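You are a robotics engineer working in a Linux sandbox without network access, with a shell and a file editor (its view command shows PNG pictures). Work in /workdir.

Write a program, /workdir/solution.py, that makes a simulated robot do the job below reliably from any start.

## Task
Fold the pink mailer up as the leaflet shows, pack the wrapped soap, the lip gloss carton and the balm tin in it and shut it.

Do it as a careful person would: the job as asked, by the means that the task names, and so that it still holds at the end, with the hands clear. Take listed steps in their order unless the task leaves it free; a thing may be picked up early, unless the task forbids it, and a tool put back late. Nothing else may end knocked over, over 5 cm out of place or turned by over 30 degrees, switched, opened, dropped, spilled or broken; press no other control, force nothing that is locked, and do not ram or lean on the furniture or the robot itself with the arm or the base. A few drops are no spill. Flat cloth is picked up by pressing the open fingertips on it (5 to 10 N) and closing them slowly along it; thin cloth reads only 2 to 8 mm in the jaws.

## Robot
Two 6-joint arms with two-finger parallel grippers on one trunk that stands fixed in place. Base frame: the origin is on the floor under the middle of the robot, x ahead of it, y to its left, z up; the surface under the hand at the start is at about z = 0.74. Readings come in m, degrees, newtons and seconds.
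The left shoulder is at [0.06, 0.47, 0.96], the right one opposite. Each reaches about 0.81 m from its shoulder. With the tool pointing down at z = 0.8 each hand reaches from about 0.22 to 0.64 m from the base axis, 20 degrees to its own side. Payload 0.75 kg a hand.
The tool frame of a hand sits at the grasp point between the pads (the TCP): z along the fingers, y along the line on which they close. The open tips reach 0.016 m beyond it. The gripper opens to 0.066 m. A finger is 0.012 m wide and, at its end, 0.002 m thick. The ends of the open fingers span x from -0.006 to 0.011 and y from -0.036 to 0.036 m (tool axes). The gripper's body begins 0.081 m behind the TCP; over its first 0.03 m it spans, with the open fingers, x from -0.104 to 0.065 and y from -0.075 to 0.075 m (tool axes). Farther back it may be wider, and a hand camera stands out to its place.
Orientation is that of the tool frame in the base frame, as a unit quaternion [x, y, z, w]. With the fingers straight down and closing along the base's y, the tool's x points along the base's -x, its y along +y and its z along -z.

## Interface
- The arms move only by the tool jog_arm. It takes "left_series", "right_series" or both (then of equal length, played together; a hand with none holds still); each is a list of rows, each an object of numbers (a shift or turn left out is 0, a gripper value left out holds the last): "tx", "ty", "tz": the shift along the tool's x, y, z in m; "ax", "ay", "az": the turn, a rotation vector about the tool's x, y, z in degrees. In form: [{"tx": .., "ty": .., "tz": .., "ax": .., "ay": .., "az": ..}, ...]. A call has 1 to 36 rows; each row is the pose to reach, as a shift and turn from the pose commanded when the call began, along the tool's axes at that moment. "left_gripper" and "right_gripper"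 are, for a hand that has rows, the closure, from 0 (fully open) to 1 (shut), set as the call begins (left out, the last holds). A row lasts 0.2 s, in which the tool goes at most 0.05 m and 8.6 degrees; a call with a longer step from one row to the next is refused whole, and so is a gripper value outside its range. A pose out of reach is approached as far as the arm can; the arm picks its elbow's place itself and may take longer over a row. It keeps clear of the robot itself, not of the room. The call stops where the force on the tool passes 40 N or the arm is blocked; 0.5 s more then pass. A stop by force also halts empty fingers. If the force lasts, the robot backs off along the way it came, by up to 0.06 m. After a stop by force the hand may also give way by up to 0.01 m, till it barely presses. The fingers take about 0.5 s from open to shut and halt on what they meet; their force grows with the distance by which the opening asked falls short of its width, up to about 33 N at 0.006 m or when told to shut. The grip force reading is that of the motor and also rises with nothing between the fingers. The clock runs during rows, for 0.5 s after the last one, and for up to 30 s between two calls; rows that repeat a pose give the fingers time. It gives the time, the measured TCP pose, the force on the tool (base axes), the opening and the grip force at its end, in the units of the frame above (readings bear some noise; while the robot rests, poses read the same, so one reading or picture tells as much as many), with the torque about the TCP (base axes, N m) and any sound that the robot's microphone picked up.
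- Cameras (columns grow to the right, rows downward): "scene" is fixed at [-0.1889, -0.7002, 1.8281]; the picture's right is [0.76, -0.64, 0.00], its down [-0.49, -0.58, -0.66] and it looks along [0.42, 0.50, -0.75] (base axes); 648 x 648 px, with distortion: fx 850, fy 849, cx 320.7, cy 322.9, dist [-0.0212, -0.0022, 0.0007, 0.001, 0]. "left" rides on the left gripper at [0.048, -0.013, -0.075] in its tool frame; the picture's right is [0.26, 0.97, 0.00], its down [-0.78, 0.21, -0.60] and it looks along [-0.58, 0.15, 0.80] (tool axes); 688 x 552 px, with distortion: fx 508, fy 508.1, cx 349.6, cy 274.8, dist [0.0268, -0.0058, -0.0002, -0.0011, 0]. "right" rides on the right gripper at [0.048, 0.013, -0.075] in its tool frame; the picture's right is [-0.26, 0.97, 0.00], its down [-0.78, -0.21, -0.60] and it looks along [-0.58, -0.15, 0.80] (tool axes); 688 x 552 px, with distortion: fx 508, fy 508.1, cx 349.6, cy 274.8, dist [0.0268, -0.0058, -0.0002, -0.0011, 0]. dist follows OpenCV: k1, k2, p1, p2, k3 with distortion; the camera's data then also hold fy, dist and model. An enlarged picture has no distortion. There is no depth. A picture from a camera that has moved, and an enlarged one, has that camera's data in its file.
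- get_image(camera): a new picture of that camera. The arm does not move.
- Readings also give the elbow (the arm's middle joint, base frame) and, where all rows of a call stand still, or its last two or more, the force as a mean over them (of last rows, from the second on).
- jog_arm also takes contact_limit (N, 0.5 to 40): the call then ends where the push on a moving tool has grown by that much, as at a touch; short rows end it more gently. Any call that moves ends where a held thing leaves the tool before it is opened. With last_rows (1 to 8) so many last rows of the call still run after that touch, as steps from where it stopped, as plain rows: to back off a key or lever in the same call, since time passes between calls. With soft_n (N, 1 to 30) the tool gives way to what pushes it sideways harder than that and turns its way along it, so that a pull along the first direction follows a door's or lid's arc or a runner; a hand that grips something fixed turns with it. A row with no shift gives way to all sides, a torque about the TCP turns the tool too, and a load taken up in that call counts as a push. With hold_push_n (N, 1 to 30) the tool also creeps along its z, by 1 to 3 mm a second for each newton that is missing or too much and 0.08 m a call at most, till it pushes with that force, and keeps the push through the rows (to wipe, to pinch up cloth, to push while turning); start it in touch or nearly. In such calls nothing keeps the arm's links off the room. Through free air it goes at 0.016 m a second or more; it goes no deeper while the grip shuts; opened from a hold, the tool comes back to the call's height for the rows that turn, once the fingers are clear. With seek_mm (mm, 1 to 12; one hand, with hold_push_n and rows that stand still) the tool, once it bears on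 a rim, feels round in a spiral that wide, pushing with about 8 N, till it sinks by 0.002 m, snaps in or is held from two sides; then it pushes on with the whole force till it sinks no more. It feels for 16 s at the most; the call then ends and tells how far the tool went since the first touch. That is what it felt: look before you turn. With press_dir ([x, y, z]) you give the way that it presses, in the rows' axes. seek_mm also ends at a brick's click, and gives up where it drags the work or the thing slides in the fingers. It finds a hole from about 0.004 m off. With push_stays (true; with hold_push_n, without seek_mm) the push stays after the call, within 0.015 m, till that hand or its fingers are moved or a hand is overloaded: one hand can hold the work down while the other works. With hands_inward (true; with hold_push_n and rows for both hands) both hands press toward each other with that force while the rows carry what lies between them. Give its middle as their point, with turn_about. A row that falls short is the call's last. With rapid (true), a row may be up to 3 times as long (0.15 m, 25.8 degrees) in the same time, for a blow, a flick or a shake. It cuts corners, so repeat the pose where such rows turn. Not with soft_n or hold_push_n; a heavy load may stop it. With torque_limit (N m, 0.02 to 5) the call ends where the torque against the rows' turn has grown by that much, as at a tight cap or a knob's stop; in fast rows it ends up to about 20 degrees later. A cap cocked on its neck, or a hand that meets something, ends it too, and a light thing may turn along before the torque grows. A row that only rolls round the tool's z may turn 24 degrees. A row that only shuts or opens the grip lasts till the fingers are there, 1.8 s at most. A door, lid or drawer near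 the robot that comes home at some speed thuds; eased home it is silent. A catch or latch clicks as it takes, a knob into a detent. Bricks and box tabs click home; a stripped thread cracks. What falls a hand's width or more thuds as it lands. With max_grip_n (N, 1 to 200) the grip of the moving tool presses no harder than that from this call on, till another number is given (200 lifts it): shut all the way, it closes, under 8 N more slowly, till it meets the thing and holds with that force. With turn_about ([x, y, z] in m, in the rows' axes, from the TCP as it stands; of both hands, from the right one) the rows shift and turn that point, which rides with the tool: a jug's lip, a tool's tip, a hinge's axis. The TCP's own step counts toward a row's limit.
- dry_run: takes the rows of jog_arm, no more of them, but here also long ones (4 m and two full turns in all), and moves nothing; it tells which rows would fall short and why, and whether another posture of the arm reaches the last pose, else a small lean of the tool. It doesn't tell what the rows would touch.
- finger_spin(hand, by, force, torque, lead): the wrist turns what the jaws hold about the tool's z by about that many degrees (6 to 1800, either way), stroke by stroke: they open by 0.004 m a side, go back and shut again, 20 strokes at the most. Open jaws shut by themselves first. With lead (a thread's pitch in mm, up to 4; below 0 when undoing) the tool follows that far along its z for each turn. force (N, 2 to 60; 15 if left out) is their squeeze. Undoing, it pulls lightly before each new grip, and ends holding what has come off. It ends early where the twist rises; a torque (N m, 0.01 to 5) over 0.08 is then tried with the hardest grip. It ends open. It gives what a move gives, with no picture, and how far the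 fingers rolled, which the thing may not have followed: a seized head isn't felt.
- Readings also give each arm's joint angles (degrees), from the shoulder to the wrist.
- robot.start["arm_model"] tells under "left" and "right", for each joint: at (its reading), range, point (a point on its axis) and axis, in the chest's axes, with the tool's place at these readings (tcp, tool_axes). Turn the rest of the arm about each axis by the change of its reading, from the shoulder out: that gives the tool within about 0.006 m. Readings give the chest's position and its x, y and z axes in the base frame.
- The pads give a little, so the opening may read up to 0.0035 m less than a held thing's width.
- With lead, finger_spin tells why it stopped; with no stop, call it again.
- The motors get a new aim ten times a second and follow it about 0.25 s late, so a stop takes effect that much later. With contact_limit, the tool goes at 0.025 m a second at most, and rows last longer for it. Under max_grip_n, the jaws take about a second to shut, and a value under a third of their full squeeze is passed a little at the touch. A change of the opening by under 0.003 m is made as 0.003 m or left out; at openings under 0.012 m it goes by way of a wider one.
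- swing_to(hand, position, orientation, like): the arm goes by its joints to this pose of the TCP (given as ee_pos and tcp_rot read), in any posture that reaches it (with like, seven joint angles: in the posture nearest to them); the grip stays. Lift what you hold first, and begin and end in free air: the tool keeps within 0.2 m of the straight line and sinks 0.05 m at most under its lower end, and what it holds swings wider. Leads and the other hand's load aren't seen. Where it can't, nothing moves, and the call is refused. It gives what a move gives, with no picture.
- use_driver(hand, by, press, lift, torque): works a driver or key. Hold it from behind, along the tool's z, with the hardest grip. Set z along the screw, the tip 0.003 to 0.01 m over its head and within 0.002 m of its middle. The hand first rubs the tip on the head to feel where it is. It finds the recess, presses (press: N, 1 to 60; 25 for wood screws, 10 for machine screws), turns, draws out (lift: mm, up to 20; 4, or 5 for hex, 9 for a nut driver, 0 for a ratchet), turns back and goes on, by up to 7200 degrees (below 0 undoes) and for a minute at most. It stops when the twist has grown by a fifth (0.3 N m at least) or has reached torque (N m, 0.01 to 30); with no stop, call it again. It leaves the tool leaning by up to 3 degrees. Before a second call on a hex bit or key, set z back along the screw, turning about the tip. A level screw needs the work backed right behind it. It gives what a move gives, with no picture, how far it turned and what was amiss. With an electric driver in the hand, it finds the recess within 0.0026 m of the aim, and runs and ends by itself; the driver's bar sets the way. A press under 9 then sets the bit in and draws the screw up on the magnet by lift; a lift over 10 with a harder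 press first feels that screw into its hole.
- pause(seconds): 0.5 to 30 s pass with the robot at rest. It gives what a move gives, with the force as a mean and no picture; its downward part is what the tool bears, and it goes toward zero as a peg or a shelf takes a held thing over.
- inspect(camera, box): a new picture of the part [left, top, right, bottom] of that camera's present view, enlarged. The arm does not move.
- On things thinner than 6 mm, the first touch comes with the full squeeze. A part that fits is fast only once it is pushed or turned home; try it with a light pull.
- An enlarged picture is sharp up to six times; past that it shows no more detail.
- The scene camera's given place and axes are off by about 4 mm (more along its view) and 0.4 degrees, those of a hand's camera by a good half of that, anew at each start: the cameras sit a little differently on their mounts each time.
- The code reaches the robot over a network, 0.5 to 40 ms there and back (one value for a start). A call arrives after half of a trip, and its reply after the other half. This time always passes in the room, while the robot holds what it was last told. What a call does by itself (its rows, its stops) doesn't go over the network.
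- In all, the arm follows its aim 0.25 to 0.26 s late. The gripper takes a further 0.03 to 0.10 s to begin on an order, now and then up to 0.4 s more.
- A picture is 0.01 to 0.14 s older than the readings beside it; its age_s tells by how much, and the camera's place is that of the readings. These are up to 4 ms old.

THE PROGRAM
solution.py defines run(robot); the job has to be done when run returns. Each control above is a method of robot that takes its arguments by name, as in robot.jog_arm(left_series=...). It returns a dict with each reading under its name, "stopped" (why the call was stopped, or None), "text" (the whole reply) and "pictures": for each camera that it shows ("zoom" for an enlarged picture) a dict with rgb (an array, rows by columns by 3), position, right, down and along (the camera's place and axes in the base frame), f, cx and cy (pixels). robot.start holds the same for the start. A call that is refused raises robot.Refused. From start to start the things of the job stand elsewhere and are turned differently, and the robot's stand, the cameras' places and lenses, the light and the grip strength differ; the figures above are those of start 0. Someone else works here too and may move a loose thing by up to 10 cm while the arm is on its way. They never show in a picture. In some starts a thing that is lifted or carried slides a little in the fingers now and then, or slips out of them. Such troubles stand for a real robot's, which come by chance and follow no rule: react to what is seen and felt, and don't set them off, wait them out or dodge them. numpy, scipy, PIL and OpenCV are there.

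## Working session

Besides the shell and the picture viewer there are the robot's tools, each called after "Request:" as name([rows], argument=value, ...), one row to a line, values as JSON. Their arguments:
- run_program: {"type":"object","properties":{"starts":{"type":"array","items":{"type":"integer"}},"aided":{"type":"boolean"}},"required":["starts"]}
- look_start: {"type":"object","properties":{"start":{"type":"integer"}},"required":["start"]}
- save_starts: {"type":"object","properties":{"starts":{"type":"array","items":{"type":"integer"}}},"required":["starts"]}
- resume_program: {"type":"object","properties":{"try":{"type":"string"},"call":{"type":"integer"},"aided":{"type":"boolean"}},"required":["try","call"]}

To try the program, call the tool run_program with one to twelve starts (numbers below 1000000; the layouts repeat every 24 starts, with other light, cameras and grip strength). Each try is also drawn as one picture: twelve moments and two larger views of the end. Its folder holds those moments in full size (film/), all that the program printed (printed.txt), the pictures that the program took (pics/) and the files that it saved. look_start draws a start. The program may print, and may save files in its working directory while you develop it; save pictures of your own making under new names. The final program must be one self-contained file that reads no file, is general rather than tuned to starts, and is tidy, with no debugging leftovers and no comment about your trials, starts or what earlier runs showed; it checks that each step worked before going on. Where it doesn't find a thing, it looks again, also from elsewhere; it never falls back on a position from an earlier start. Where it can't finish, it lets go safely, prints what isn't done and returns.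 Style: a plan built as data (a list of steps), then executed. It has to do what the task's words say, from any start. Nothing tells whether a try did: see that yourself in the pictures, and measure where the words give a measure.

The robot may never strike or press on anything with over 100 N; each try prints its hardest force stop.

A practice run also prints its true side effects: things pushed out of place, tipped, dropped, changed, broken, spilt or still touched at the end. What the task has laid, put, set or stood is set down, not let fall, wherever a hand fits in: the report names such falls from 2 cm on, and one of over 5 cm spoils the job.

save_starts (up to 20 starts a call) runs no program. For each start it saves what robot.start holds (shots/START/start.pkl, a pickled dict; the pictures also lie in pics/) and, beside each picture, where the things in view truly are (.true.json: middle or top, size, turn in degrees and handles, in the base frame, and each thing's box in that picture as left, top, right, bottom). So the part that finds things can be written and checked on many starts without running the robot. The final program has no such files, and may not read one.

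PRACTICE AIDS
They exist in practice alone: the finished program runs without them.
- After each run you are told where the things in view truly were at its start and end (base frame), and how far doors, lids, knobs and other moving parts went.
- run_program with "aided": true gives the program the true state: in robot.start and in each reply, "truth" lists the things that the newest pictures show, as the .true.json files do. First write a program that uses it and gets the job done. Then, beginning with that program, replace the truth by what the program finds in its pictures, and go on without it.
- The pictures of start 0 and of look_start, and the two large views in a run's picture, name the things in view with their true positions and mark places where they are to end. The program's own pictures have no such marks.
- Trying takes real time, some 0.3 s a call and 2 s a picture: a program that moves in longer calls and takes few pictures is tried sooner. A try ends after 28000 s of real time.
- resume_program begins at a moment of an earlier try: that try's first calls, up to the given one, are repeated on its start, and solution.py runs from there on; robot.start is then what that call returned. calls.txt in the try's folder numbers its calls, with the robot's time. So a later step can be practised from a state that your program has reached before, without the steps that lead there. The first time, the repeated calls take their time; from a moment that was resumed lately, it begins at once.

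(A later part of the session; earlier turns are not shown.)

```bash
cd /workdir; cat dev/harness.py src/45_mailer.py src/50_survey.py
```

```text
# ------------------------------------------------ development harness
import pickle, json, os, copy
np.set_printoptions(suppress=True, linewidth=200, precision=1)
class Spy:
    def __init__(s, robot, n=0):
        s._r=robot; s.n=n; s.start=robot.start; s.Refused=robot.Refused; s.T={}; s.log=[]; s._take(robot.start)
    def _take(s,r):
        s.now={t['name']:t for t in r.get('truth',[])}; s.T.update(s.now)
    def __getattr__(s,k):
        f=getattr(s._r,k)
        def g(**kw):
            s.n+=1
            r=f(**kw); s._take(r)
            if r.get('stopped'): P('STOP',s.n,r['stopped'][:90])
            odd=[l[:260] for l in r.get('text','').split('\n') if not l.startswith(('time_s','left_','right_','chest','left joints','right joints','taken','truth','stopped','stops so far'))]
            if odd and k!='inspect': P('NOTE',s.n,odd)
            return r
        return g
LOG=open('log.txt','w')
def P(*a,out=True):
    if out: print(*a)
    print(*a,file=LOG,flush=True)
def short(n): return ''.join(w[0] if w not in('wing','top','tuck') else w[:2] for w in n.replace('pink mailer ','').split())
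def true_angles(spy): return {short(n):v['now'] for n,v in spy.now.items() if 'now' in v}
def show(spy,tag='',out=True):
    m=spy.now.get('pink mailer')
    P(f'#{spy.n}',tag,(m['centre'],m['yaw'],m['tilt']) if m else None,' '.join(f"{n}={v:.0f}" for n,v in sorted(true_angles(spy).items()) if abs(v)>0.9),out=out)
def true_box(spy):
    t=spy.now; m=t['pink mailer']
    loc={'right outer wall':(0.094,0),'left outer wall':(-0.094,0),'front wall':(0,-0.0595),'back wall':(0,0.0595)}
    A=[(0,0)];Bp=[m['centre'][:2]]
    for k,v in loc.items():
        if 'pink mailer '+k in t: A.append(v);Bp.append(t['pink mailer '+k]['pivot'][:2])
    A=np.array(A);Bp=np.array(Bp);a=A-A.mean(0);b=Bp-Bp.mean(0)
    yaw=np.degrees(np.arctan2((a[:,0]*b[:,1]-a[:,1]*b[:,0]).sum(),(a*b).sum())) if len(A)>3 else m['yaw']
    return flat(*(Bp.mean(0)-turn(EZ,yaw)[:2,:2]@A.mean(0)),yaw,0.74)
def save(name,spy,obj):
    rig=obj if isinstance(obj,Rig) else obj.rig
    r=rig.robot; rig.robot=None; rep=rig.reply; rig.reply={k:v for k,v in rep.items() if k!='pictures'}
    def plain(o):
        if isinstance(o,(Rig,Arm)) or type(o).__name__ in('Job','Mailer'): return ('OBJ',type(o).__name__,{k:plain(v) for k,v in o.__dict__.items()})
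        if isinstance(o,dict): return {k:plain(v) for k,v in o.items()}
        return o
    pickle.dump((spy.n,plain(obj)),open(f'ck_{name}.pkl','wb')); rig.robot=r; rig.reply=rep
    P('CK',name,spy.n)
def load(path,robot=None):
    n,o=pickle.load(open('/workdir/runs/'+path,'rb'))
    def build(o):
        if isinstance(o,tuple) and len(o)==3 and isinstance(o[0],str) and o[0]=='OBJ':
            x=object.__new__(globals()[o[1]]); x.__dict__.update({k:build(v) for k,v in o[2].items()}); return x
        if isinstance(o,dict): return {k:build(v) for k,v in o.items()}
        return o
    o=build(o)
    if robot is None: return o
    spy=Spy(robot,n); (o if isinstance(o,Rig) else o.rig).robot=spy
    return spy,o
def miss(rig,h):
    a=rig.arms[h]; return (a.tool()[:3,3]-a.tool(a.aim)[:3,3])*1000
def put(R,p,point):
    return pose(R,np.asarray(p,float)-R@point)
def relook(rig,h,B,spans=(50,35,20,10,5,3)):
    a=rig.arms[h]; pic=rig.picture(h); cam=a.tool()@a.camera
    seen,match=fit_blank(pic,inv(cam)@B,slack=(0.003,0.01),spans=spans)
    N=cam@seen; e=inv(B)@N; P('relook',len(match[0]),e[:3,3]*1000,np.degrees(rotvec(e)))
    return N
def low_finger(R,d):
    return 1 if (R[:,1]@np.asarray(d,float))>0 else -1
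def lowest(R,finger,opening):
    pts=np.array([(x,s*(opening/2+y),TIP_Z) for x in(-0.0016,0.008) for y in(0,0.0025) for s in((finger,) if finger else(-1,1))])
    z=pts@R[2]; return pts[z<z.min()+0.0004].mean(0)
def hp(B,u,v,z,heading,tilt,roll=0,point=None,opening=0):
    R=facing(heading,tilt,roll)
    if point is None: point=lowest(R,0,opening)
    return B@put(R,np.array([u,v,z])*MM,point)
def bearing(rig,h,B,u,v):
    p=apply(B,(u*MM,v*MM,0))-rig.arms[h].shoulder; return np.degrees(np.arctan2(p[1],p[0]))-yaw_of(B)
def where(rig,h,B,point=None):
    a=rig.arms[h]; T=inv(B)@a.tool()
    return apply(T,lowest(T[:3,:3],0,a.opening) if point is None else point)*1000
def pinch_lift(spy,rig,B,edge,out,name,press,force,gap=4,pre=-2.2,angles=(30,),h='left',speed=0.03,verbose=True):
    L=rig.arms[h]; d=np.array([np.cos(np.radians(out)),np.sin(np.radians(out)),0]); edge=np.array([*edge,0])*MM; gap*=MM
    def Hr(roll,a,z,op):
        R=facing(out,a,roll); return B@put(R,edge+d*(gap-0.066)+(0,0,z),tip(low_finger(R,-d),op))
    roll=max((90,-90),key=lambda r:min(L.margin(Hr(r,0,0,.066)),L.margin(Hr(r,angles[-1],0,.066)))-0.01*abs(L.solve(Hr(r,0,0,.066))[5]))
    H=lambda *a:Hr(roll,*a)
    def tips():
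        T=inv(B)@L.tool(); s=low_finger(T[:3,:3],-d)
        return [np.array([(p-edge)@d,p[2]])*1000 for p in (apply(T,tip(s,L.opening)),apply(T,tip(-s,L.opening)))]
    def st(a):
        if verbose: P(a,*tips(),rig.reply[h+'_ft_force'][2],L.opening,rig.reply[h+'_grasp_force'],true_angles(spy).get(name))
    rig.glide({h:H(pre,0.04,0.066)},jaws={h:0.066}); B=relook(rig,h,B); rig.line({h:H(pre,0.008,0.066)},free=True); rig.settle(h); B=relook(rig,h,B,(10,5,3))
    z=0.003-press*MM
    rig.line({h:H(pre,z,0.066)},speed=0.012); st('down')
    op=0.066-gap-0.001
    rig.line({h:H(pre,z,op)},speed=0.012,jaws={h:0},wait=2,max_grip_n=force); st('pinch')
    for a in angles:
        rig.line({h:H(a,z,op)},speed=speed); st(a)
        if rig.reply[h+'_grasp_force']<0.8: break
    rig.line({h:H(a,z,0.066)},jaws={h:0.066},wait=1,max_grip_n=200)
    rig.line({h:H(a,0.06,0.066)}); show(spy,'up')
    return B
def fingers(rig,h,B):
    a=rig.arms[h]; T=inv(B)@a.tool(); return [apply(T,tip(s,a.opening))*1000 for s in(-1,1)]
def best_roll(rig,h,make,rolls=(90,-90)):
    a=rig.arms[h]
    def sc(r):
        Ts=make(r); Ts=[Ts] if isinstance(Ts,np.ndarray) else Ts
        m=min(a.margin(T) for T in Ts); return min(m,25)-(0.01*abs(a.solve(Ts[0])[5]) if m>-90 else 0)
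    return max(rolls,key=sc)
def pinch2(spy,rig,B,edge,out,name,press=12,force=5,gap=4,pre=-2.0,angles=(10,20,30),h='left',speed=0.03,verbose=True,look=True):
    L=rig.arms[h]; d=np.array([np.cos(np.radians(out)),np.sin(np.radians(out)),0]); edge=np.array([*edge,0])*MM; gap*=MM
    def Hr(roll,a,z,op):
        R=facing(out,a,roll); return B@put(R,edge+d*(gap-0.066)+(0,0,z),tip(low_finger(R,-d),op))
    roll=best_roll(rig,h,lambda r:[Hr(r,0,0,.066),Hr(r,angles[-1],0,.066)])
    H=lambda *a:Hr(roll,*a)
    def tips():
        T=inv(B)@L.tool(); s=low_finger(T[:3,:3],-d)
        return [np.array([(p-edge)@d,p[2]])*1000 for p in (apply(T,tip(s,L.opening)),apply(T,tip(-s,L.opening)))]
    def st(a):
        if verbose: P(a,*tips(),rig.reply[h+'_ft_force'][2],L.opening,rig.reply[h+'_grasp_force'],true_angles(spy).get(name),spy.now['pink mailer']['centre'][:2])
    rig.glide({h:H(pre,0.04,0.066)},jaws={h:0.066})
    if look: B=relook(rig,h,B)
    rig.line({h:H(pre,0.008,0.066)},free=True); rig.settle(h)
    if look: B=relook(rig,h,B,(10,5,3))
    rig.line({h:H(pre,0.001,0.066)},speed=0.012); z=tips()[0][1]*MM; rig.press({h:press}); st('down')
    op=0.066-gap-0.001
    rig.line({h:H(pre,z,op)},speed=0.012,jaws={h:0},wait=2,max_grip_n=force); st('pinch')
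    for a in angles:
        rig.line({h:H(a,z,op)},speed=speed); st(a)
        if rig.reply[h+'_grasp_force']<0.8: break
    L.push=np.zeros(3)
    rig.line({h:H(a,z+0.002,0.066)},jaws={h:0.066},wait=1,max_grip_n=200)
    rig.line({h:H(a,0.06,0.066)}); show(spy,'up')
    return B
def sp(B,u,v,z,heading,tilt,roll,opening=0.066):
    """lowest point of the lower finger at u,v,z"""
    R=facing(heading,tilt,roll); f=1 if R[2,1]<0 else -1
    return B@put(R,np.array([u,v,z])*MM,tip(f,opening)+(0,f*0.0025*(tilt>5),0))
def spw(rig,h,B):
    a=rig.arms[h]; T=inv(B)@a.tool(); f=1 if T[2,1]<0 else -1
    return apply(T,tip(f,a.opening)+(0,f*0.0025,0))*1000
def F(rig,h,B): return B[:3,:3].T@np.array(rig.reply[h+'_ft_force'])
def boxnow(spy,rig): return rig.C@true_box(spy)
def hold(rig,h,B,u,v,heading,tilt,roll,force,z=3):
    H=lambda z:hp(B,u,v,z,heading,tilt,roll)
    rig.glide({h:H(z+50)},jaws={h:0}); rig.line({h:H(z+6)},free=True); rig.line({h:H(z-4)},speed=0.02); rig.press({h:force})
def unhold(rig,h,up=0.06):
    a=rig.arms[h]; a.push=np.zeros(3); rig.line({h:shift(z=up)@a.tool(a.aim)})
def on_panel(B,name,angles,u,v,z=1.5):
    return B@panel_poses(angles)[name]@shift(u*MM,v*MM,z*MM)
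def wallgrip(B,u,r,theta,roll,lean=0,dz=0):
    """tips r mm from the front hinge on the wall at angle theta; lean tilts the hand within the wall's plane (toward +u when positive)"""
    R=facing(90,90,roll)            # fingers along +v, jaws vertical
    R=turn(EZ,lean)@R
    return shift(z=dz*MM)@B@panel_poses({'front wall':theta})['front wall']@put(R,np.array([u,-59.5-r,1.5])*MM,tip(0))
def edgegrip(B,name,angles,along,r,roll,lean=0,dz=0):
    """tips r mm from the panel's crease, fingers pointing at the crease"""
    _,point,out,_=PANELS[name]
    R=turn(EZ,lean)@facing(np.degrees(np.arctan2(-out[1],-out[0])),90,roll)
    return shift(z=dz*MM)@B@panel_poses(angles)[name]@put(R,point+out*r*MM+abs(out[[1,0,2]])*along*MM,tip(0))
def natural(rig,h,p,tilt,rolls=(0,),dh=0):
    """world tool axes heading along the arm's bearing"""
    a=rig.arms[h]; b=np.degrees(np.arctan2(*(np.asarray(p)-a.shoulder)[1::-1]))
    return facing(b+dh,tilt,rolls[0])
def drag(spy,rig,B,goal,spots={'left':(-118,90),'right':(125,0)},N=13):
    n=int(max(abs(wrap(yaw_of(goal)-yaw_of(B)))/20,np.linalg.norm(goal[:2,3]-B[:2,3])/0.08))+1
    Bs=[blend(B,goal,k/(n*4)) for k in range(n*4+1)]
    pts={h:[apply(b,np.array([*spots[h],3])*MM) for b in Bs] for h in HANDS}
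    def H(h,p,dz=0):
        R=natural(rig,h,p,tilt[h]); return put(R,p+(0,0,dz*MM),lowest(R,0,0))
    tilt={}
    for h in HANDS:
        for t in (0,10,20,30,38,45,50):
            tilt[h]=t
            if min(rig.arms[h].margin(H(h,p,dz)) for p in pts[h] for dz in(0,50))>15: break
    P('tilt',tilt)
    rig.glide({h:H(h,pts[h][0],50) for h in HANDS},jaws={h:0 for h in HANDS}); rig.line({h:H(h,pts[h][0],7) for h in HANDS},free=True)
    rig.line({h:H(h,pts[h][0],-4) for h in HANDS},speed=0.02)
    dz={h:where(rig,h,B)[2]-3 for h in HANDS}; rig.press({h:N for h in HANDS}); P('dz',dz)
    for k in range(n):
        for h in HANDS:
            d=pts[h][4*k+4]-pts[h][4*k]; rig.arms[h].push=-EZ*N+0.35*N*d/(np.linalg.norm(d)+0.004)
        rig.line({h:[H(h,p,dz[h]) for p in pts[h][4*k+1:4*k+5]] for h in HANDS},speed=0.04); show(spy,f"drag {miss(rig,'left')} {miss(rig,'right')} {F(rig,'left',B)} {F(rig,'right',B)}")
    for h in HANDS: rig.arms[h].push=np.zeros(3)
    rig.line({h:shift(z=0.07)@rig.arms[h].tool() for h in HANDS})
# ---------------------------------------------------------------- the mailer's panels

def both_halves(half):
    return half + [(-u, v) for u, v in half[::-1] if u]


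def panel_table():
    """For each panel: its parent, a point of its crease, the way out from it, and its outline (mm, laid flat)."""
    table = {
        "floor": (None, (0, 0), (0, 0), both_halves([(94, -59.5), (94, 59.5)])),
        "front wall": ("floor", (0, -59.5), (0, -1),
                       both_halves([(0, -111), (6, -113), (9.5, -117), (11, -122), (90.6, -122), (90.6, -59.5)])),
        "back wall": ("floor", (0, 59.5), (0, 1), both_halves([(90.6, 59.5), (90.6, 122.5), (82, 122.5)])),
        "lid": ("back wall", (0, 122.5), (0, 1), both_halves([(82, 122.5), (82, 230), (82, 237), (77.4, 237)])),
        "tuck flap": ("lid", (0, 237), (0, 1), both_halves(
            [(77.4, 237), (77.4, 273), (75.4, 281.6), (70.4, 288.8), (63.6, 293), (57, 294)]))}
    ear = [(90.6, 62.4), (141.4, 62.4), (145, 66.4), (145, 104.6), (120, 118.3), (90.6, 120.3)]
    for side, sense in (("left", -1), ("right", 1)):
        for name, parent, crease, outline in (
                ("front ear", "front wall", 90.6, [(u, -v) for u, v in ear[::-1]]),
                ("back ear", "back wall", 90.6, ear),
                ("outer wall", "floor", 94, [(94, -60.5), (157, -60.5), (157, -56.4), (157, 56.4), (157, 60.5), (94, 60.5)]),
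                ("wall top", side + " outer wall", 157, [(157, -56.4), (164, -56.1), (164, 56.1), (157, 56.4)]),
                ("inner wall", side + " wall top", 164, [
                    (164, -56.1), (224.4, -53.2), (224.4, -42), (227.5, -40), (227.5, -22), (224.4, -20), (224.4, 20),
                    (227.5, 22), (227.5, 40), (224.4, 42), (224.4, 53.2), (164, 56.1)]),
                ("lid wing", "lid", 82, [(82, 125), (91, 126.6), (100, 131), (108.4, 137), (116.4, 144.6), (124.4, 154.4),
                                         (130.4, 162.6), (136, 173), (136, 211.6), (82, 230)])):
            table[f"{side} {name}"] = (parent, (sense * crease, 0), (sense, 0), [(sense * u, v) for u, v in outline[::sense]])
    return {name: (parent, np.array([*point, 1.5]) * MM, np.array([*out, 0.0]), np.array(outline) * MM)
            for name, (parent, point, out, outline) in table.items()}


PANELS = panel_table()


def panel_poses(angles):
    """For each panel, the pose that takes it from the flat blank to its folded place."""
    poses = {}
    for name, (parent, point, out, _) in PANELS.items():
        if parent is None:
            poses[name] = np.eye(4)
        else:
            R = turn(np.cross(out, EZ), angles.get(name, 0.0))
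            poses[name] = poses[parent] @ pose(R, point - R @ point)
    return poses
# ---------------------------------------------------------------- getting to know the place

def parked(name):
    return pose(facing(0, 0), (0.32, 0.47 if name == "left" else -0.42, 1.0))


def survey_poses(arm, blank):
    """Poses of varied wrist angles from which a hand's camera sees the flat blank."""
    poses = []
    for swing, tilt, roll, u, v in ((-35, 35, -80, 0.08, 0.04), (-30, 20, -30, 0.02, -0.02), (0, 5, 10, 0.08, 0.1),
                                    (25, 40, 20, 0.04, 0.06), (35, 30, 80, 0.1, 0.02), (0, 35, 110, 0.06, 0.05)):
        target = apply(blank, (arm.sense * u, v, 0))
        bearing = np.degrees(np.arctan2(*(target - arm.shoulder)[1::-1]))
        options = []
        for more_tilt in (0, 10, 20, 30):
            for share in (1, 0.7, 0.4):
                R = facing(bearing + arm.sense * swing * share, tilt + more_tilt, arm.sense * roll * share)
                sight = R @ arm.camera[:3, 2]
                for distance in (0.22, 0.28, 0.36, 0.45):
                    T = pose(R, target - distance * sight - R @ arm.camera[:3, 3])
                    body = apply(T, [(0, 0, 0.016), (0, 0.08, -0.08), (0, -0.08, -0.08), (-0.11, 0, -0.1), (0.07, 0, -0.08)])
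                    if arm.margin(T) > 8 and body[:, 2].min() > TABLE + 0.07 and body[:, 0].max() < 0.58 and \
                            (body[body[:, 0] < 0.23, 2] > 0.9).all():
                        options.append((more_tilt / 10 + 4 * (1 - share) + distance * 10, T))
        if options:
            poses.append(min(options, key=lambda option: option[0])[1])
    return poses


def survey(rig):
    """Find the flat blank and calibrate both arms and their cameras on it."""
    rig.anchor()
    rig.glide({name: parked(name) for name in HANDS})
    scene = rig.picture("scene")
    blank, share = find_blank(scene)
    if share < 0.2:
        raise Trouble("the flat mailer was not found")
    views = []
    for name, arm in rig.arms.items():
        pictures, error = [], np.eye(4)
        for T in survey_poses(arm, blank):
            rig.glide({name: T})
            picture = rig.picture(name)
            seen, match = fit_blank(picture, inv(arm.tool() @ arm.camera) @ blank)
            pictures.append(picture)
            if len(match[0]) > 60:
                views.append((arm, arm.joints - arm.offset, seen, match))
        arm.camera = fit_mount(pictures, arm.camera)
        rig.glide({name: parked(name)})
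    blank, offsets, spread = calibrate(rig.arms, views, blank)
    for name, arm in rig.arms.items():
        change = offsets[name] - arm.offset
        arm.offset, arm.aim, arm.joints = offsets[name], arm.aim + change, arm.joints + change
    return blank, scene, views, spread
```

```bash
cd /workdir; cat src/30_camera.py src/40_blank.py; cat dev/lib.py dev/coll.py dev/mont.py; cat solution.py | tail -30
```

```text
# ---------------------------------------------------------------- cameras

def camera_pose(picture):
    R = np.column_stack([picture["right"], picture["down"], picture["along"]])
    return pose(Rotation.from_matrix(R).as_matrix(), picture["position"])


def pixels(picture, points):
    """Where points, given in the camera's axes, lie in the picture."""
    depth = np.maximum(points[..., 2], 1e-3)
    x, y = points[..., 0] / depth, points[..., 1] / depth
    if picture.get("dist") is not None:
        k1, k2, p1, p2, _ = picture["dist"]
        r2 = np.minimum(x * x + y * y, 2)
        gain = 1 + k1 * r2 + k2 * r2 * r2
        x, y = (x * gain + 2 * p1 * x * y + p2 * (r2 + 2 * x * x),
                y * gain + p1 * (r2 + 2 * y * y) + 2 * p2 * x * y)
    return np.stack([picture["cx"] + picture["f"] * x, picture["cy"] + picture.get("fy", picture["f"]) * y], -1)


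def sample(image, at):
    at = np.clip(at, -1e4, 1e4).astype(np.float32)
    return cv2.remap(image, at[..., 0], at[..., 1], cv2.INTER_LINEAR, borderMode=cv2.BORDER_REPLICATE)


def in_view(picture, at, border=3):
    height, width = picture["rgb"].shape[:2]
    return (at[..., 0] > border) & (at[..., 0] < width - 1 - border) & \
        (at[..., 1] > border) & (at[..., 1] < height - 1 - border)


def edge_normals(picture, T, points, along, inside):
    """Picture places of edge points and the normals there that lead away from the inside points."""
    at = pixels(picture, apply(T, points))
    tangent = pixels(picture, apply(T, points + 1e-4 * along)) - at
    normal = tangent[:, ::-1] * (1, -1) / (np.linalg.norm(tangent, axis=1, keepdims=True) + 1e-12)
    return at, normal * np.sign(((at - pixels(picture, apply(T, inside))) * normal).sum(1, keepdims=True))


def finger_outline():
    """Points, directions and inner points of the open fingers' ends as the hand's camera sees them."""
    points, along = [], []
    for side in (-1, 1):
        for share, back in zip(np.linspace(0.15, 0.85, 8), np.linspace(2, 16, 8)):
            points += [(8.05 - 9.67 * share, side * 33, 15.9),
                       (-1.62 - 0.352 * back, side * (33 + 0.095 * back), 15.9 - back),
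                       (8.05 + 0.209 * back, side * (35.9 + 0.408 * back), 15.9 - back)]
            along += [(1, 0, 0), (-0.352, side * 0.095, -1), (0.209, side * 0.408, -1)]
    points = np.array(points) * MM
    return points, np.array(along, float), np.sign(points) * (0, 0.034, 0) + (0.002, 0, 0.006)


def fit_mount(pictures, camera):
    """The camera's pose in the tool frame, from where the open fingers show in its pictures."""
    points, along, inside = finger_outline()
    greys = [cv2.GaussianBlur(p["rgb"].astype(np.float32).mean(2), (0, 0), 0.8) for p in pictures]
    x = np.zeros(6)
    for span in (40, 25, 12, 6, 3):
        at, normal = edge_normals(pictures[0], inv(camera @ twist(x)), points, along, inside)
        steps = np.arange(-span, span + 0.01, 0.25)
        rise = 0
        for grey in greys:
            profile = sample(grey, at[:, None] + steps[:, None] * normal[:, None])
            rise += ndimage.gaussian_filter1d(profile, 3, order=1) / (ndimage.minimum_filter1d(profile, 25) + 40)
        seen = at + steps[rise.argmax(1), None] * normal

        def misses(x):
            across = ((pixels(pictures[0], apply(inv(camera @ twist(x)), points)) - seen) * normal).sum(1)
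            return np.r_[soften(across / max(span / 6, 0.5)), x[:3] / 0.0025, x[3:] / 0.004]
        x = least_squares(misses, x, x_scale=0.003).x
    return camera @ twist(x)


def pink_map(picture):
    """A picture that is positive on the pink card, and the brightness as a share of the card's."""
    if "pink" not in picture:
        smooth = cv2.GaussianBlur(picture["rgb"].astype(np.float32), (0, 0), 0.8) + 8
        red, green, blue = np.moveaxis(smooth, 2, 0)
        hue, light = np.log(blue / green) + 0.9 * np.log(red / green), smooth.max(2)
        lit = light > 0.35 * np.percentile(light, 80)
        wood = min(np.percentile(hue[lit], 15), -0.12)
        rosy = lit & (hue > max(wood + 0.3, 0.05))
        card = np.median(hue[rosy]) if rosy.sum() > 500 else 0.27
        light /= np.median(light[rosy]) if rosy.sum() > 500 else 200
        picture["hue"] = ((hue - wood) / (card - wood)).astype(np.float32)
        picture["light"] = light
        picture["pink"] = np.minimum(picture["hue"] - 0.6, light - 0.55).astype(np.float32)
    return picture["pink"], picture["light"]


# ---------------------------------------------------------------- the flat blank
# The mailer's frame lies on the table under the middle of its floor: x (u) runs to the
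# right along the front wall, y (v) toward the lid.

CARD = 3 * MM
HALF_OUTLINE = np.array([
    (0, -111), (6, -113), (9.5, -117), (11, -122), (90.6, -122), (90.6, -120.4), (120, -118.4), (145, -104.8),
    (145, -66.4), (141.4, -62.4), (141.4, -60.5), (156.4, -60.5), (156.4, -56.4), (224.4, -53.2), (224.4, -42),
    (227.5, -40), (227.5, -22), (224.4, -20), (224.4, 20), (227.5, 22), (227.5, 40), (224.4, 42), (224.4, 53.2),
    (156.4, 56.4), (156.4, 60.5), (141.4, 60.5), (141.4, 62.4), (145, 66.4), (145, 104.4), (120, 118.2),
    (90.6, 120.2), (90.6, 122.6), (82, 122.6), (82, 125), (91, 126.6), (100, 131), (108.4, 137), (116.4, 144.6),
    (124.4, 154.4), (130.4, 162.6), (136, 173), (136, 211.6), (82, 230), (82, 237.2), (77.4, 237.2), (77.4, 273),
    (75.4, 281.6), (70.4, 288.8), (63.6, 293), (57, 294), (0, 294)]) * MM
OUTLINE = np.vstack([HALF_OUTLINE[:-1], (HALF_OUTLINE * (-1, 1))[:0:-1]])
SLOTS = [(np.array([(-2.3, -12.3), (-2.3, 12.3), (2.3, 12.3), (2.3, -12.3)]) + (u, v)) * MM
         for u in (-86.9, 86.9) for v in (-31, 31)]


def along_polygon(polygon, step, shortest=4 * MM):
    """Points spread over a polygon's sides, and the sides' directions."""
    points, along = [], []
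    for a, b in zip(polygon, np.roll(polygon, -1, 0)):
        length = np.linalg.norm(b - a)
        if length >= shortest:
            count = max(1, int(length / step))
            points += [a + (b - a) * (k + 0.5) / count for k in range(count)]
            along += [(b - a) / length] * count
    return np.array(points), np.array(along)


def blank_edges():
    parts = [along_polygon(OUTLINE, 4 * MM)] + [along_polygon(slot, 8 * MM) for slot in SLOTS]
    points, along = (np.vstack(rows) for rows in zip(*parts))
    points, along = np.insert(points, 2, CARD, 1), np.insert(along, 2, 0, 1)
    return points, along, points + np.cross(EZ, along) * MM


def match_blank(picture, T, span):
    """Find the blank's edges near where they would be with the blank at T in the camera's axes."""
    pink, light = pink_map(picture)
    points, along, inside = blank_edges()
    at, normal = edge_normals(picture, T, points, along, inside)
    steps = np.arange(-span, span + 0.01, 0.5 if span < 12 else 1)
    profile = sample(pink, at[:, None] + steps[:, None] * normal[:, None])
    leaves = (profile[:, :-1] > 0) & (profile[:, 1:] <= 0)
    where = steps[:-1] + (steps[1] - steps[0]) * profile[:, :-1] / np.where(leaves, -np.diff(profile), 1)
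    if span > 8:
        leaves &= sample(light, at[:, None] + (where + 14)[..., None] * normal[:, None]) > 0.3
    nearest = np.arange(len(at)), np.where(leaves, abs(where), 1e9).argmin(1)
    found = leaves[nearest] & in_view(picture, at) & (apply(T, points)[:, 2] > 0.03)
    return points[found], (at + where[nearest][:, None] * normal)[found], normal[found]


def blank_misses(picture, T, match):
    points, seen, normal = match
    return ((pixels(picture, apply(T, points)) - seen) * normal).sum(1)


def fit_blank(picture, guess, slack=(0.02, 0.1), spans=(70, 50, 35, 20, 10, 5, 3)):
    """The blank's pose in the camera's axes, and the edges that agree with it."""
    x = np.zeros(6)
    for span in spans:
        match = match_blank(picture, twist(x) @ guess, span)
        x = least_squares(lambda x: np.r_[soften(blank_misses(picture, twist(x) @ guess, match) / max(span / 6, 0.6)),
                                          x[:3] / slack[0], x[3:] / slack[1]],
                          x, max_nfev=15, x_scale=[0.01] * 3 + [0.05] * 3).x
    T = twist(x) @ guess
    good = abs(blank_misses(picture, T, match)) < 1.2
    return T, tuple(part[good] for part in match)


def table_view(picture, image, step=0.004, z=TABLE):
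    """An image of a fixed camera, seen from straight above: rows along x, columns along y."""
    x, y = np.meshgrid(np.arange(0, 0.9, step), np.arange(-0.65, 0.7, step), indexing="ij")
    at = pixels(picture, apply(inv(camera_pose(picture)), np.stack([x, y, np.full_like(x, z)], -1)))
    return sample(image, at), in_view(picture, at, 0), (0, -0.65)


def find_blank(picture):
    """The flat blank's pose on the table in the scene picture, and the share of it that shows."""
    step = 0.004
    pink, light = pink_map(picture)
    score = np.where(pink > 0, 1.0, np.where((picture["hue"] < 0.35) & (light > 0.4), -1.0, 0)).astype(np.float32)
    view, shown, corner = table_view(picture, score, step)
    view = cv2.copyMakeBorder(view * shown, 85, 85, 85, 85, cv2.BORDER_CONSTANT)
    best = (-1e9,)
    for yaw in range(-180, 180, 3):
        shape = np.zeros((171, 171), np.float32)
        corners = (OUTLINE @ turn(EZ, yaw)[:2, :2].T / step + 85)[:, ::-1]
        cv2.fillPoly(shape, [np.round(corners * 16).astype(np.int32)], 1, shift=4)
        fit = cv2.matchTemplate(view, 2 * shape - cv2.dilate(shape, np.ones((9, 9))), cv2.TM_CCORR) / shape.sum()
        row, column = np.unravel_index(fit.argmax(), fit.shape)
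        best = max(best, (fit.max(), corner[0] + row * step, corner[1] + column * step, yaw))
    x, seeing = np.array(best[1:]), inv(camera_pose(picture))
    for span in (10, 6, 4, 3):
        match = match_blank(picture, seeing @ flat(*x, TABLE), span)
        if len(match[0]) < 30:
            return flat(*x, TABLE), 0.0
        x = least_squares(lambda x: soften(blank_misses(picture, seeing @ flat(*x, TABLE), match)),
                          x, x_scale=(0.01, 0.01, 3)).x
    return flat(*x, TABLE), (abs(blank_misses(picture, seeing @ flat(*x, TABLE), match)) < 1.5).sum() / len(blank_edges()[0])


def calibrate(arms, views, guess):
    """Joint offsets of both arms and the blank's pose, from hand pictures of the flat blank.

    A view is an arm, its joint readings, and the blank's pose in that camera with its edges."""
    start = np.r_[guess[:2, 3], yaw_of(guess), TABLE]

    def misses(x, floor):
        out = [(x[:4] - start) / (0.012, 0.012, 1.5, 0.002), (x[4:].reshape(2, 6) / (2, 1.5, 1.5, 4, 4, 4)).ravel()]
        for arm, readings, seen, match in views:
            offset = x[4:10] if arm.name == "left" else x[10:]
            error = inv(seen) @ inv(arm.tool(readings + offset) @ arm.camera) @ flat(*x[:4])
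            points = match[0]
            middle = points.mean(0)
            out.append(soften(np.r_[(apply(error, middle) - middle) / 0.0012, rotvec(error) / 0.004] / floor) * floor)
        return np.concatenate(out)
    x = np.r_[start, arms["left"].offset, arms["right"].offset]
    for floor in (20, 4, 2):
        x = least_squares(misses, x, args=(floor,), x_scale=np.r_[0.01, 0.01, 1, 0.01, np.ones(12)]).x
    spread = np.sqrt(np.mean(misses(x, 2)[16:] ** 2))
    return flat(*x[:4]), {"left": x[4:10], "right": x[10:]}, spread


import glob,os,sys
_src=''.join(open(f).read() for f in sorted(glob.glob('/workdir/src/[1-8]*.py')))
exec(compile(_src,'src','exec'))
import pickle,json
np.set_printoptions(suppress=True, linewidth=200, precision=1)
def load_pic(path):
    path=path.replace('.png','').replace('.json','')
    d=json.load(open(path+'.json')); d['rgb']=cv2.imread(path+'.png')[:,:,::-1].copy(); return d
def truth(n):
    out={}
    for f in glob.glob(f'/workdir/shots/{n}/pics/*.true.json'):
        for t in json.load(open(f))['things']: out[t['name']]=t
    return out
from scipy.optimize import nnls
from scipy.spatial import ConvexHull
def boxpts(x,y,z): return np.array([(a,b,c) for a in x for b in y for c in z],float)*MM
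def hand_parts(opening):
    h=opening/2/MM; P={}
    for s in(-1,1):
        P[f'f{s}']=np.vstack([boxpts((-1.6,8.05),(s*h,s*(h+2.5)),(15.9,)),boxpts((-25,24),(s*(h+5.8),s*(h+27.5)),(-45,))])
        P[f'c{s}']=boxpts((-27,27),(s*(h+3),s*(h+28)),(-45,-75))
    P['rail']=boxpts((-20,22),(-77,77),(-70,-92))
    P['motor']=boxpts((-30,30),(-35,35),(-92,-200))
    P['cam']=boxpts((20,65),(-30,30),(-68,-105))
    P['stalk']=np.vstack([boxpts((-30,),(-20,20),(-100,-140)),boxpts((-70,),(-20,20),(-110,-140))])
    P['block']=np.vstack([boxpts((-62,),(-22,22),(-100,-135)),boxpts((-105,),(-22,22),(-83,-120))])
    return P
def dist(A,B):
    ca,cb=A.mean(0),B.mean(0)
    D=(A[:,None]-B[None]).reshape(-1,3)*1000
    w=3000; M=np.vstack([D.T,np.full(len(D),w)])
    x,_=nnls(M,np.array([0,0,0,w],float),maxiter=500)
    return np.linalg.norm(D.T@x/x.sum())
def hand_at(T,opening): return {k:apply(T,v) for k,v in hand_parts(opening).items()}
def panels_at(B,angles):
    out={}
    for n,T in panel_poses(angles).items():
        o=PANELS[n][3]; o=o[ConvexHull(o).vertices]
        out[n]=apply(B@T,np.vstack([np.insert(o,2,0,1),np.insert(o,2,CARD,1)]))
    return out
def gaps(A,B,limit=30):
    out=[]
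    for a,p in A.items():
        for b,q in B.items():
            if max((p.min(0)-q.max(0)).max(),(q.min(0)-p.max(0)).max())*1000>limit: continue
            d=dist(p,q)
            if d<limit: out.append((round(d,1),a,b))
    return sorted(out)
def draw(groups,eye,target,size=420,scale=1100,img=None):
    z=unit(np.array(target)-eye); x=unit(np.cross(z,EZ if abs(z[2])<0.999 else EY)); y=np.cross(z,x); R=np.array([x,y,z])
    im=np.full((size,size,3),235,np.uint8); zb=np.full((size,size),1e9,np.float32); gx,gy=np.meshgrid(np.arange(size),np.arange(size))
    for parts,col in groups:
        for p in parts.values():
            c=(p-target)@R.T; H=ConvexHull(c,qhull_options='QJ')
            for s,e in zip(H.simplices,H.equations):
                if e[2]>-1e-3: continue
                m=np.zeros((size,size),np.uint8); cv2.fillConvexPoly(m,np.round((c[s,:2]*scale+size/2)*16).astype(np.int32),1,shift=4); m=m>0
                d=-(e[3]+e[0]*(gx[m]-size/2)/scale+e[1]*(gy[m]-size/2)/scale)/e[2]; d=np.clip(d,c[s,2].min(),c[s,2].max())
                k=d<zb[m]; ii=(gy[m][k],gx[m][k]); zb[ii]=d[k]; im[ii]=np.array(col)*(0.45+0.55*abs(e[:3]@unit((0.3,0.5,0.8))))
    return im
def views(groups,target,eyes=((0,0,1),(0,-1,0.001),(-0.6,-0.8,0.7)),**k):
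    return np.hstack([draw(groups,np.array(target)+e,np.array(target),**k) for e in eyes])
PINK,BLUE,GREEN=(255,150,170),(90,130,255),(90,200,110)
import sys,cv2,numpy as np
def mont(files,out,cols,w=None):
    ims=[cv2.imread(f) if isinstance(f,str) else f for f in files]
    if w: ims=[cv2.resize(i,(w,int(i.shape[0]*w/i.shape[1])),interpolation=cv2.INTER_AREA) for i in ims]
    H=max(i.shape[0] for i in ims);W=max(i.shape[1] for i in ims)
    rows=(len(ims)+cols-1)//cols
    M=np.zeros((rows*H,cols*W,3),np.uint8)
    for k,i in enumerate(ims):
        M[k//cols*H:k//cols*H+i.shape[0],k%cols*W:k%cols*W+i.shape[1]]=i
    cv2.imwrite(out,M)
if __name__=='__main__':
    mont(sys.argv[4:],sys.argv[1],int(sys.argv[2]),int(sys.argv[3]) or None)
    rig.glide({h:H(h,pts[h][0],50) for h in HANDS},jaws={h:0 for h in HANDS}); rig.line({h:H(h,pts[h][0],7) for h in HANDS},free=True)
    rig.line({h:H(h,pts[h][0],-4) for h in HANDS},speed=0.02)
    dz={h:where(rig,h,B)[2]-3 for h in HANDS}; rig.press({h:N for h in HANDS}); P('dz',dz)
    for k in range(n):
        for h in HANDS:
            d=pts[h][4*k+4]-pts[h][4*k]; rig.arms[h].push=-EZ*N+0.35*N*d/(np.linalg.norm(d)+0.004)
        rig.line({h:[H(h,p,dz[h]) for p in pts[h][4*k+1:4*k+5]] for h in HANDS},speed=0.04); show(spy,f"drag {miss(rig,'left')} {miss(rig,'right')} {F(rig,'left',B)} {F(rig,'right',B)}")
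    for h in HANDS: rig.arms[h].push=np.zeros(3)
    rig.line({h:shift(z=0.07)@rig.arms[h].tool() for h in HANDS})
def run(robot):
    spy,rig=load('027_start9/ck_wing.pkl',robot); B=boxnow(spy,rig); h='left'; L=rig.arms[h]
    def st(tag): show(spy,f'{tag} {miss(rig,h)} {L.opening} {F(rig,h,B)} R{F(rig,"right",B)}')
    hold(rig,'right',B,10,-5,bearing(rig,'right',B,10,-5),47,0,20); P('hold',where(rig,'right',B))
    W='left lid wing'
    roll=best_roll(rig,h,lambda r:[edgegrip(B,W,{W:38,'back wall':t},192,30,r) for t in(0,20,40)]); P(roll,[L.margin(edgegrip(B,W,{W:38,'back wall':t},192,30,roll)) for t in(0,20,40)])
    S=lambda u,z,op=0.03:sp(B,u,192,z,0,52,roll,op)
    rig.glide({h:S(-150,60)},jaws={h:0.03}); rig.line({h:S(-150,3)},free=True); rig.line({h:S(-114,4)}); st('under')
    G=lambda t:edgegrip(B,W,{W:38,'back wall':t},192,32,roll)
    rig.line({h:G(0)},jaws={h:0},wait=2); st('grip')
    for t in (10,20,30,40): rig.line({h:G(t)},speed=0.06); st(t)
    rig.line({h:[G(t) for t in (30,20,14)]},speed=0.06); rig.jaws({h:0.04}); st('open')
    rig.line({h:G(14)@shift(z=-0.05)}); st('out'); rig.picture('scene'); save('wingout',spy,rig)
    A=true_angles(spy); B=boxnow(spy,rig)
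    def LG(t,lid=0,r=93,roll=90): return edgegrip(B,'lid',{'back wall':t,'lid':lid},0,r,roll)
    roll=best_roll(rig,h,lambda r:[LG(t,0,93,r) for t in(30,90,140)]); P(roll,[L.margin(LG(t,0,93,roll)) for t in(20,30,90,140)])
    t=A['bw']+2
    rig.glide({h:[shift(z=0.08)@G(14)@shift(z=-0.05),shift(z=0.06)@LG(t,15,200,roll),LG(t,10,190,roll)]},jaws={h:0.066}); rig.line({h:LG(t,10,95,roll)}); st('tuck')
    rig.jaws({h:0}); st('grip')
    for a,b in ((t,30),(30,60),(60,90)): rig.line({h:[LG(x,0,95,roll) for x in np.linspace(a,b,4)[1:]]},speed=0.08); st(b)
    save('up90',spy,rig)
```

View /workdir/start0/pics/000_scene.png

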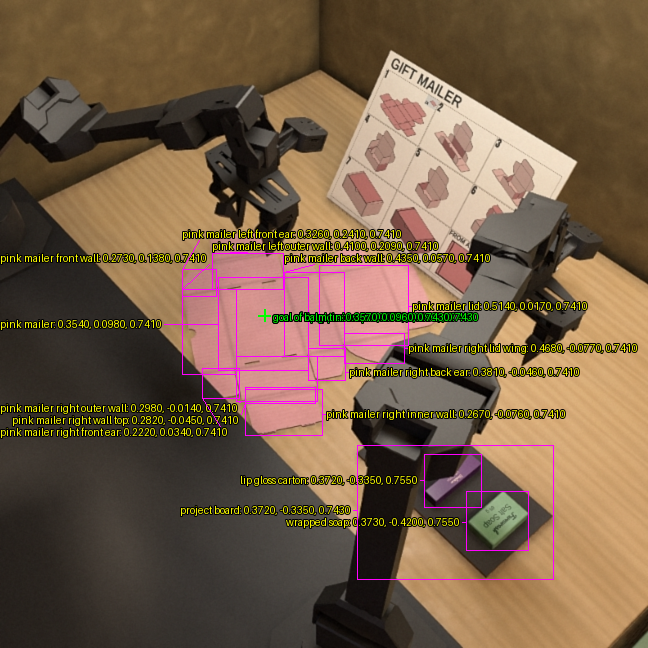

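```bash
cd /workdir/runs; for d in 005* 006* 007* 008* 009* 01[2-8]* 024* 025* 026* 028*; do echo "== $d"; cat $d/printed.txt | cut -c1-150 | grep -v '^NOTE\|^relook' | tail -7; done 2>/dev/null | head -130; ls 028_start9
```

```text
== 005_start4
([1.8, -2.1, -2.0], [-0.5, 0.8, 0.0], [12.0, -2.7, 3.5]) ([-0.3, 1.9, -2.8], [0.7, 0.9, 0.1], [11.7, 1.9, 4.7])
taken dict_keys(['stopped', 'text', 'taken', 'pictures'])
left hand would fall short: row 1, 2 (row 1: the arm is stretched; short by 0.315 m and 0.0 degrees; another posture of the arm reaches the last pose)
[ 0.40066266  0.03182521 -0.91567275] [ 0.86804227 -0.3330114   0.36824724]
it found no way there; nothing moved
it found no way there; nothing moved
it found no way there; nothing moved
== 006_start4
[ 0.30608883 -0.18828635 -0.93319766] [ 0.52805748 -0.7820481   0.33099256]
([-15.1, 67.9, 14.8], [11.1, 22.5, 11.0], [-6.2, 9.8, 5.1]) 0.0661 [53.0, 19.8, 0.0, 124.7, -167.8, 51.4, 174.4] [  53.    19.9    0.   124.6 -167.8  
([-15.6, 66.5, 15.6], [10.9, 22.3, 10.7], [-4.3, 8.0, 5.6]) 0.0 [53.0, 20.0, 0.0, 124.5, -168.0, 51.6, 174.4] [  53.    20.     0.   124.5 -168.    51
([-15.6, 66.2, 15.7], [66.2, -48.9, 21.4], [-6.0, 9.2, 2.3]) 0.0 [53.1, 20.0, 0.0, 124.4, -167.9, 51.6, 174.4] [  53.1   20.     0.   124.4 -167.8   5
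== 007_start4
([0.0, 0.1, 8.4], [-0.7, -0.4, -0.2], [2.2, -3.5, 5.4]) 0.0661 [49.9, 24.3, 0.0, 109.7, -0.3, -62.6, -11.7]
[ 0.99723566 -0.04327695  0.06039995]
([-0.4, 0.1, 7.6], [-0.6, -0.5, -0.2], [2.0, -1.9, 5.7]) 0.0 [49.9, 24.3, 0.0, 109.7, -0.4, -62.7, -11.7]
[ 0.99707076 -0.04628448  0.06089043]
([0.0, 0.1, 6.0], [-0.1, -0.3, -0.2], [-1.4, 1.0, 4.1]) 0.0 [49.9, 24.4, 0.0, 109.8, -0.4, -62.5, 78.1]
[0.04862031 0.99651679 0.06775216]
== 008_start6
 ([0.374, 0.116, 0.741], -86.0, 0) 
-0.14 ([-3.9, 5.0, -8.4], [0.4, 1.3, 0.4], [-0.2, 2.1, -6.7])
 ([0.374, 0.116, 0.741], -86.0, 0) 
-0.1 ([-3.4, 7.1, -10.0], [0.8, 1.4, 0.3], [0.3, 2.0, -7.8])
 ([0.374, 0.116, 0.741], -86.0, 0) 
back ([0.374, 0.116, 0.741], -86.0, 0) 
later ([0.374, 0.116, 0.741], -86.0, 0) 
== 009_start9
 up ([0.366, 0.151, 0.742], -76.0, 0) 
 ([0.366, 0.151, 0.742], -76.0, 0) 
 ([0.366, 0.151, 0.742], -76.0, 0) 
 ([0.366, 0.151, 0.742], -76.0, 0) 
 ([0.366, 0.151, 0.742], -76.0, 0) 
back ([0.366, 0.151, 0.742], -76.0, 0) 
later ([0.366, 0.151, 0.742], -76.0, 0) 
== 012_start9
[235.5 165.  821. ] [ 73.6  11.3 134.6 -58.8  28.7  16.7]
[0.5 0.2 0.2] [-0.4  0.5 23.6] ['right_elbow', "left joints allow a turn about the tool's z of", 'chest position', 'chest axes', 'truth', 'pictures'] 
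[442.  220.8 807. ] [ 29.   30.9  96.8  12.3  49.4 -77.1]
[-0.9 -0.3 21.9] [-2.7  2.4 15.9] ['right_elbow', "left joints allow a turn about the tool's z of", 'chest position', 'chest axes', 'truth', 'pictures
== 013_start9
  -0.22 [ 0.3  3.1 -0.3] [-226.9    7.1    6.9] [-3.0, 5.4, -3.7]
#66  ([0.361, 0.16, 0.741], -78.0, 0) liw=1 low=2 lwto=1
  -0.218 [-1.2  2.5 -1.3] [-224.5    4.7    8.9] [-2.3, 3.8, -9.4]
#68  ([0.361, 0.161, 0.741], -78.0, 0) liw=2 low=4 lwto=2
  -0.216 [-0.7  1.5 -1.6] [-216.2   -3.8   11.4] [-2.3, 2.1, -10.3]
#70  ([0.361, 0.161, 0.741], -78.0, 0) liw=3 low=6 lwto=3
CK lifted 70
== 014_start9
#87  40s ([0.361, 0.161, 0.741], -77.0, 0) liw=-1 low=36 lwto=-1
#89 push ([0.361, 0.161, 0.741], -77.0, 0) liw=-14 low=108 lwto=-28
[1.5 3.5 0.3]
#90  back ([0.361, 0.161, 0.741], -77.0, 0) low=52 lwto=-9
#92 push ([0.361, 0.161, 0.741], -77.0, 0) liw=-12 low=136 lwto=-49
[1.3 2.6 0.4]
#93  back ([0.361, 0.161, 0.741], -77.0, 0) liw=-2 low=68 lwto=-24
== 015_start9
#46 a25 ([0.39, 0.177, 0.741], -77.0, 0) 
[-1.  -1.   5.3] 0.0589 0.0
#47 a40 ([0.39, 0.177, 0.741], -77.0, 0) 
[-0.6 -0.6  5.6] 0.0589 0.0
#48 a55 ([0.39, 0.177, 0.741], -77.0, 0) 
#50 open ([0.391, 0.177, 0.741], -77.0, 0) 
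#52 up ([0.391, 0.177, 0.741], -77.0, 0) 
== 016_start9
[ 1.2 -1.1  3.4] 0.0592 0.1
#51 a40 ([0.391, 0.178, 0.741], -77.0, 0) 
[ 1.6 -0.4  3.8] 0.0592 0.0
#52 a55 ([0.391, 0.178, 0.741], -77.0, 0) 
#54 open ([0.391, 0.178, 0.741], -77.0, 0) 
#56 up ([0.391, 0.178, 0.741], -77.0, 0) 
CK up 56
== 017_start9
pinch [2.5 0.8 4.6] 9.0 0.0576 2.4 0.1
0 [3.6 0.  4.4] 8.2 0.0573 1.7 1.9
2 [ 3.7 -0.2  4.5] 5.5 0.0573 1.7 3.8
4 [ 4.  -0.3  4.5] 7.7 0.0573 1.5 6.1
7 [ 3.8 -0.6  4.6] 5.0 0.0563 0.1 0.2
12 [ 3.7 -0.4  4.5] 6.2 0.0563 0.0 0.2
#84 up ([0.417, 0.176, 0.742], -77.0, 0) 
== 018_start9
    ~~~~~~~~^^^^^^^^^^^^^^^^^^^^^^^^^^^^^^^^
  File "solution.py", line 306, in line
    tracks[name] += [self.reach(name, blend(at[name], to[name], (i + 1) / count)) for i in range(count)]
                     ~~~~~~~~~~^^^^^^^^^^^^^^^^^^^^^^^^^^^^^^^^^^^^^^^^^^^^^^^^^^
  File "solution.py", line 293, in reach
    raise Trouble(f"a pose is out of the {name} hand's reach")
<run_path>.Trouble: a pose is out of the left hand's reach
== 024_start9
#74 175 [37.3 -3.4 16.9] [  8.9 -15.6   7.7] L[-43.   37.    3.4] ([0.384, 0.217, 0.741], -59.0, 0) fw=37 rfe=12
#75 press5 [38.6 -4.7 13.8] [-3.7  6.1  0.4] L[-43.   37.    3.4] ([0.384, 0.217, 0.741], -59.0, 0) fw=36 rfe=12
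#76 press10 [40.  -7.8  6.2] [ 4.  -6.7  5.7] L[-43.   37.    3.4] ([0.384, 0.217, 0.741], -59.0, 0) fw=29 rfe=12
#77 press15 [40.  -7.5  2.9] [ 4.2 -9.  12.3] L[-42.9  37.1   3.4] ([0.384, 0.217, 0.741], -59.0, 0) fw=26 rfe=12
CK over 78
#79 rel [  34.5 -129.9   48.6] [-6.2 12.4 -9.4] L[-42.9  36.9   3.4] ([0.384, 0.217, 0.741], -59.0, 0) fw=31 rfe=12
#80 end [  34.5 -129.9   48.6] [-6.2 12.4 -9.4] L[-42.9  36.9   3.4] ([0.384, 0.217, 0.741], -59.0, 0) fw=31 rfe=12
== 025_start9
    r=f(**kw); s._take(r)
    return self._answer()
           ~~~~~~~~~~~~^^
Refused: it found no way there; nothing moved
== 026_start9
    ~~~~~~~~~^^^^^^^^^^^^^^^^^^^^^^^^^^^^^^
  File "solution.py", line 332, in glide
    to = {name: self.reach(name, way[min(k, len(way) - 1)]) for name, way in ways.items()}
                ~~~~~~~~~~^^^^^^^^^^^^^^^^^^^^^^^^^^^^^^^^^
  File "solution.py", line 308, in reach
    raise Trouble(f"a pose is out of the {name} hand's reach")
<run_path>.Trouble: a pose is out of the left hand's reach
== 028_start9
    ~~~~~~~~~^^^^^^^^^^^^^^^^^^^^^^^^^^^^^^^^^^^^^^^^^^^^^^^^^^^^^^^^^^^^^^^^^^^^^^^^^^^^^^^^^^^^^^^^^^^^^^^^^^^^^^^^^^^
  File "solution.py", line 332, in glide
    to = {name: self.reach(name, way[min(k, len(way) - 1)]) for name, way in ways.items()}
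                ~~~~~~~~~~^^^^^^^^^^^^^^^^^^^^^^^^^^^^^^^^^
  File "solution.py", line 308, in reach
    raise Trouble(f"a pose is out of the {name} hand's reach")
<run_path>.Trouble: a pose is out of the left hand's reach
calls.txt
ck_wingout.pkl
film
film.png
log.txt
pics
printed.txt
solution.py
```

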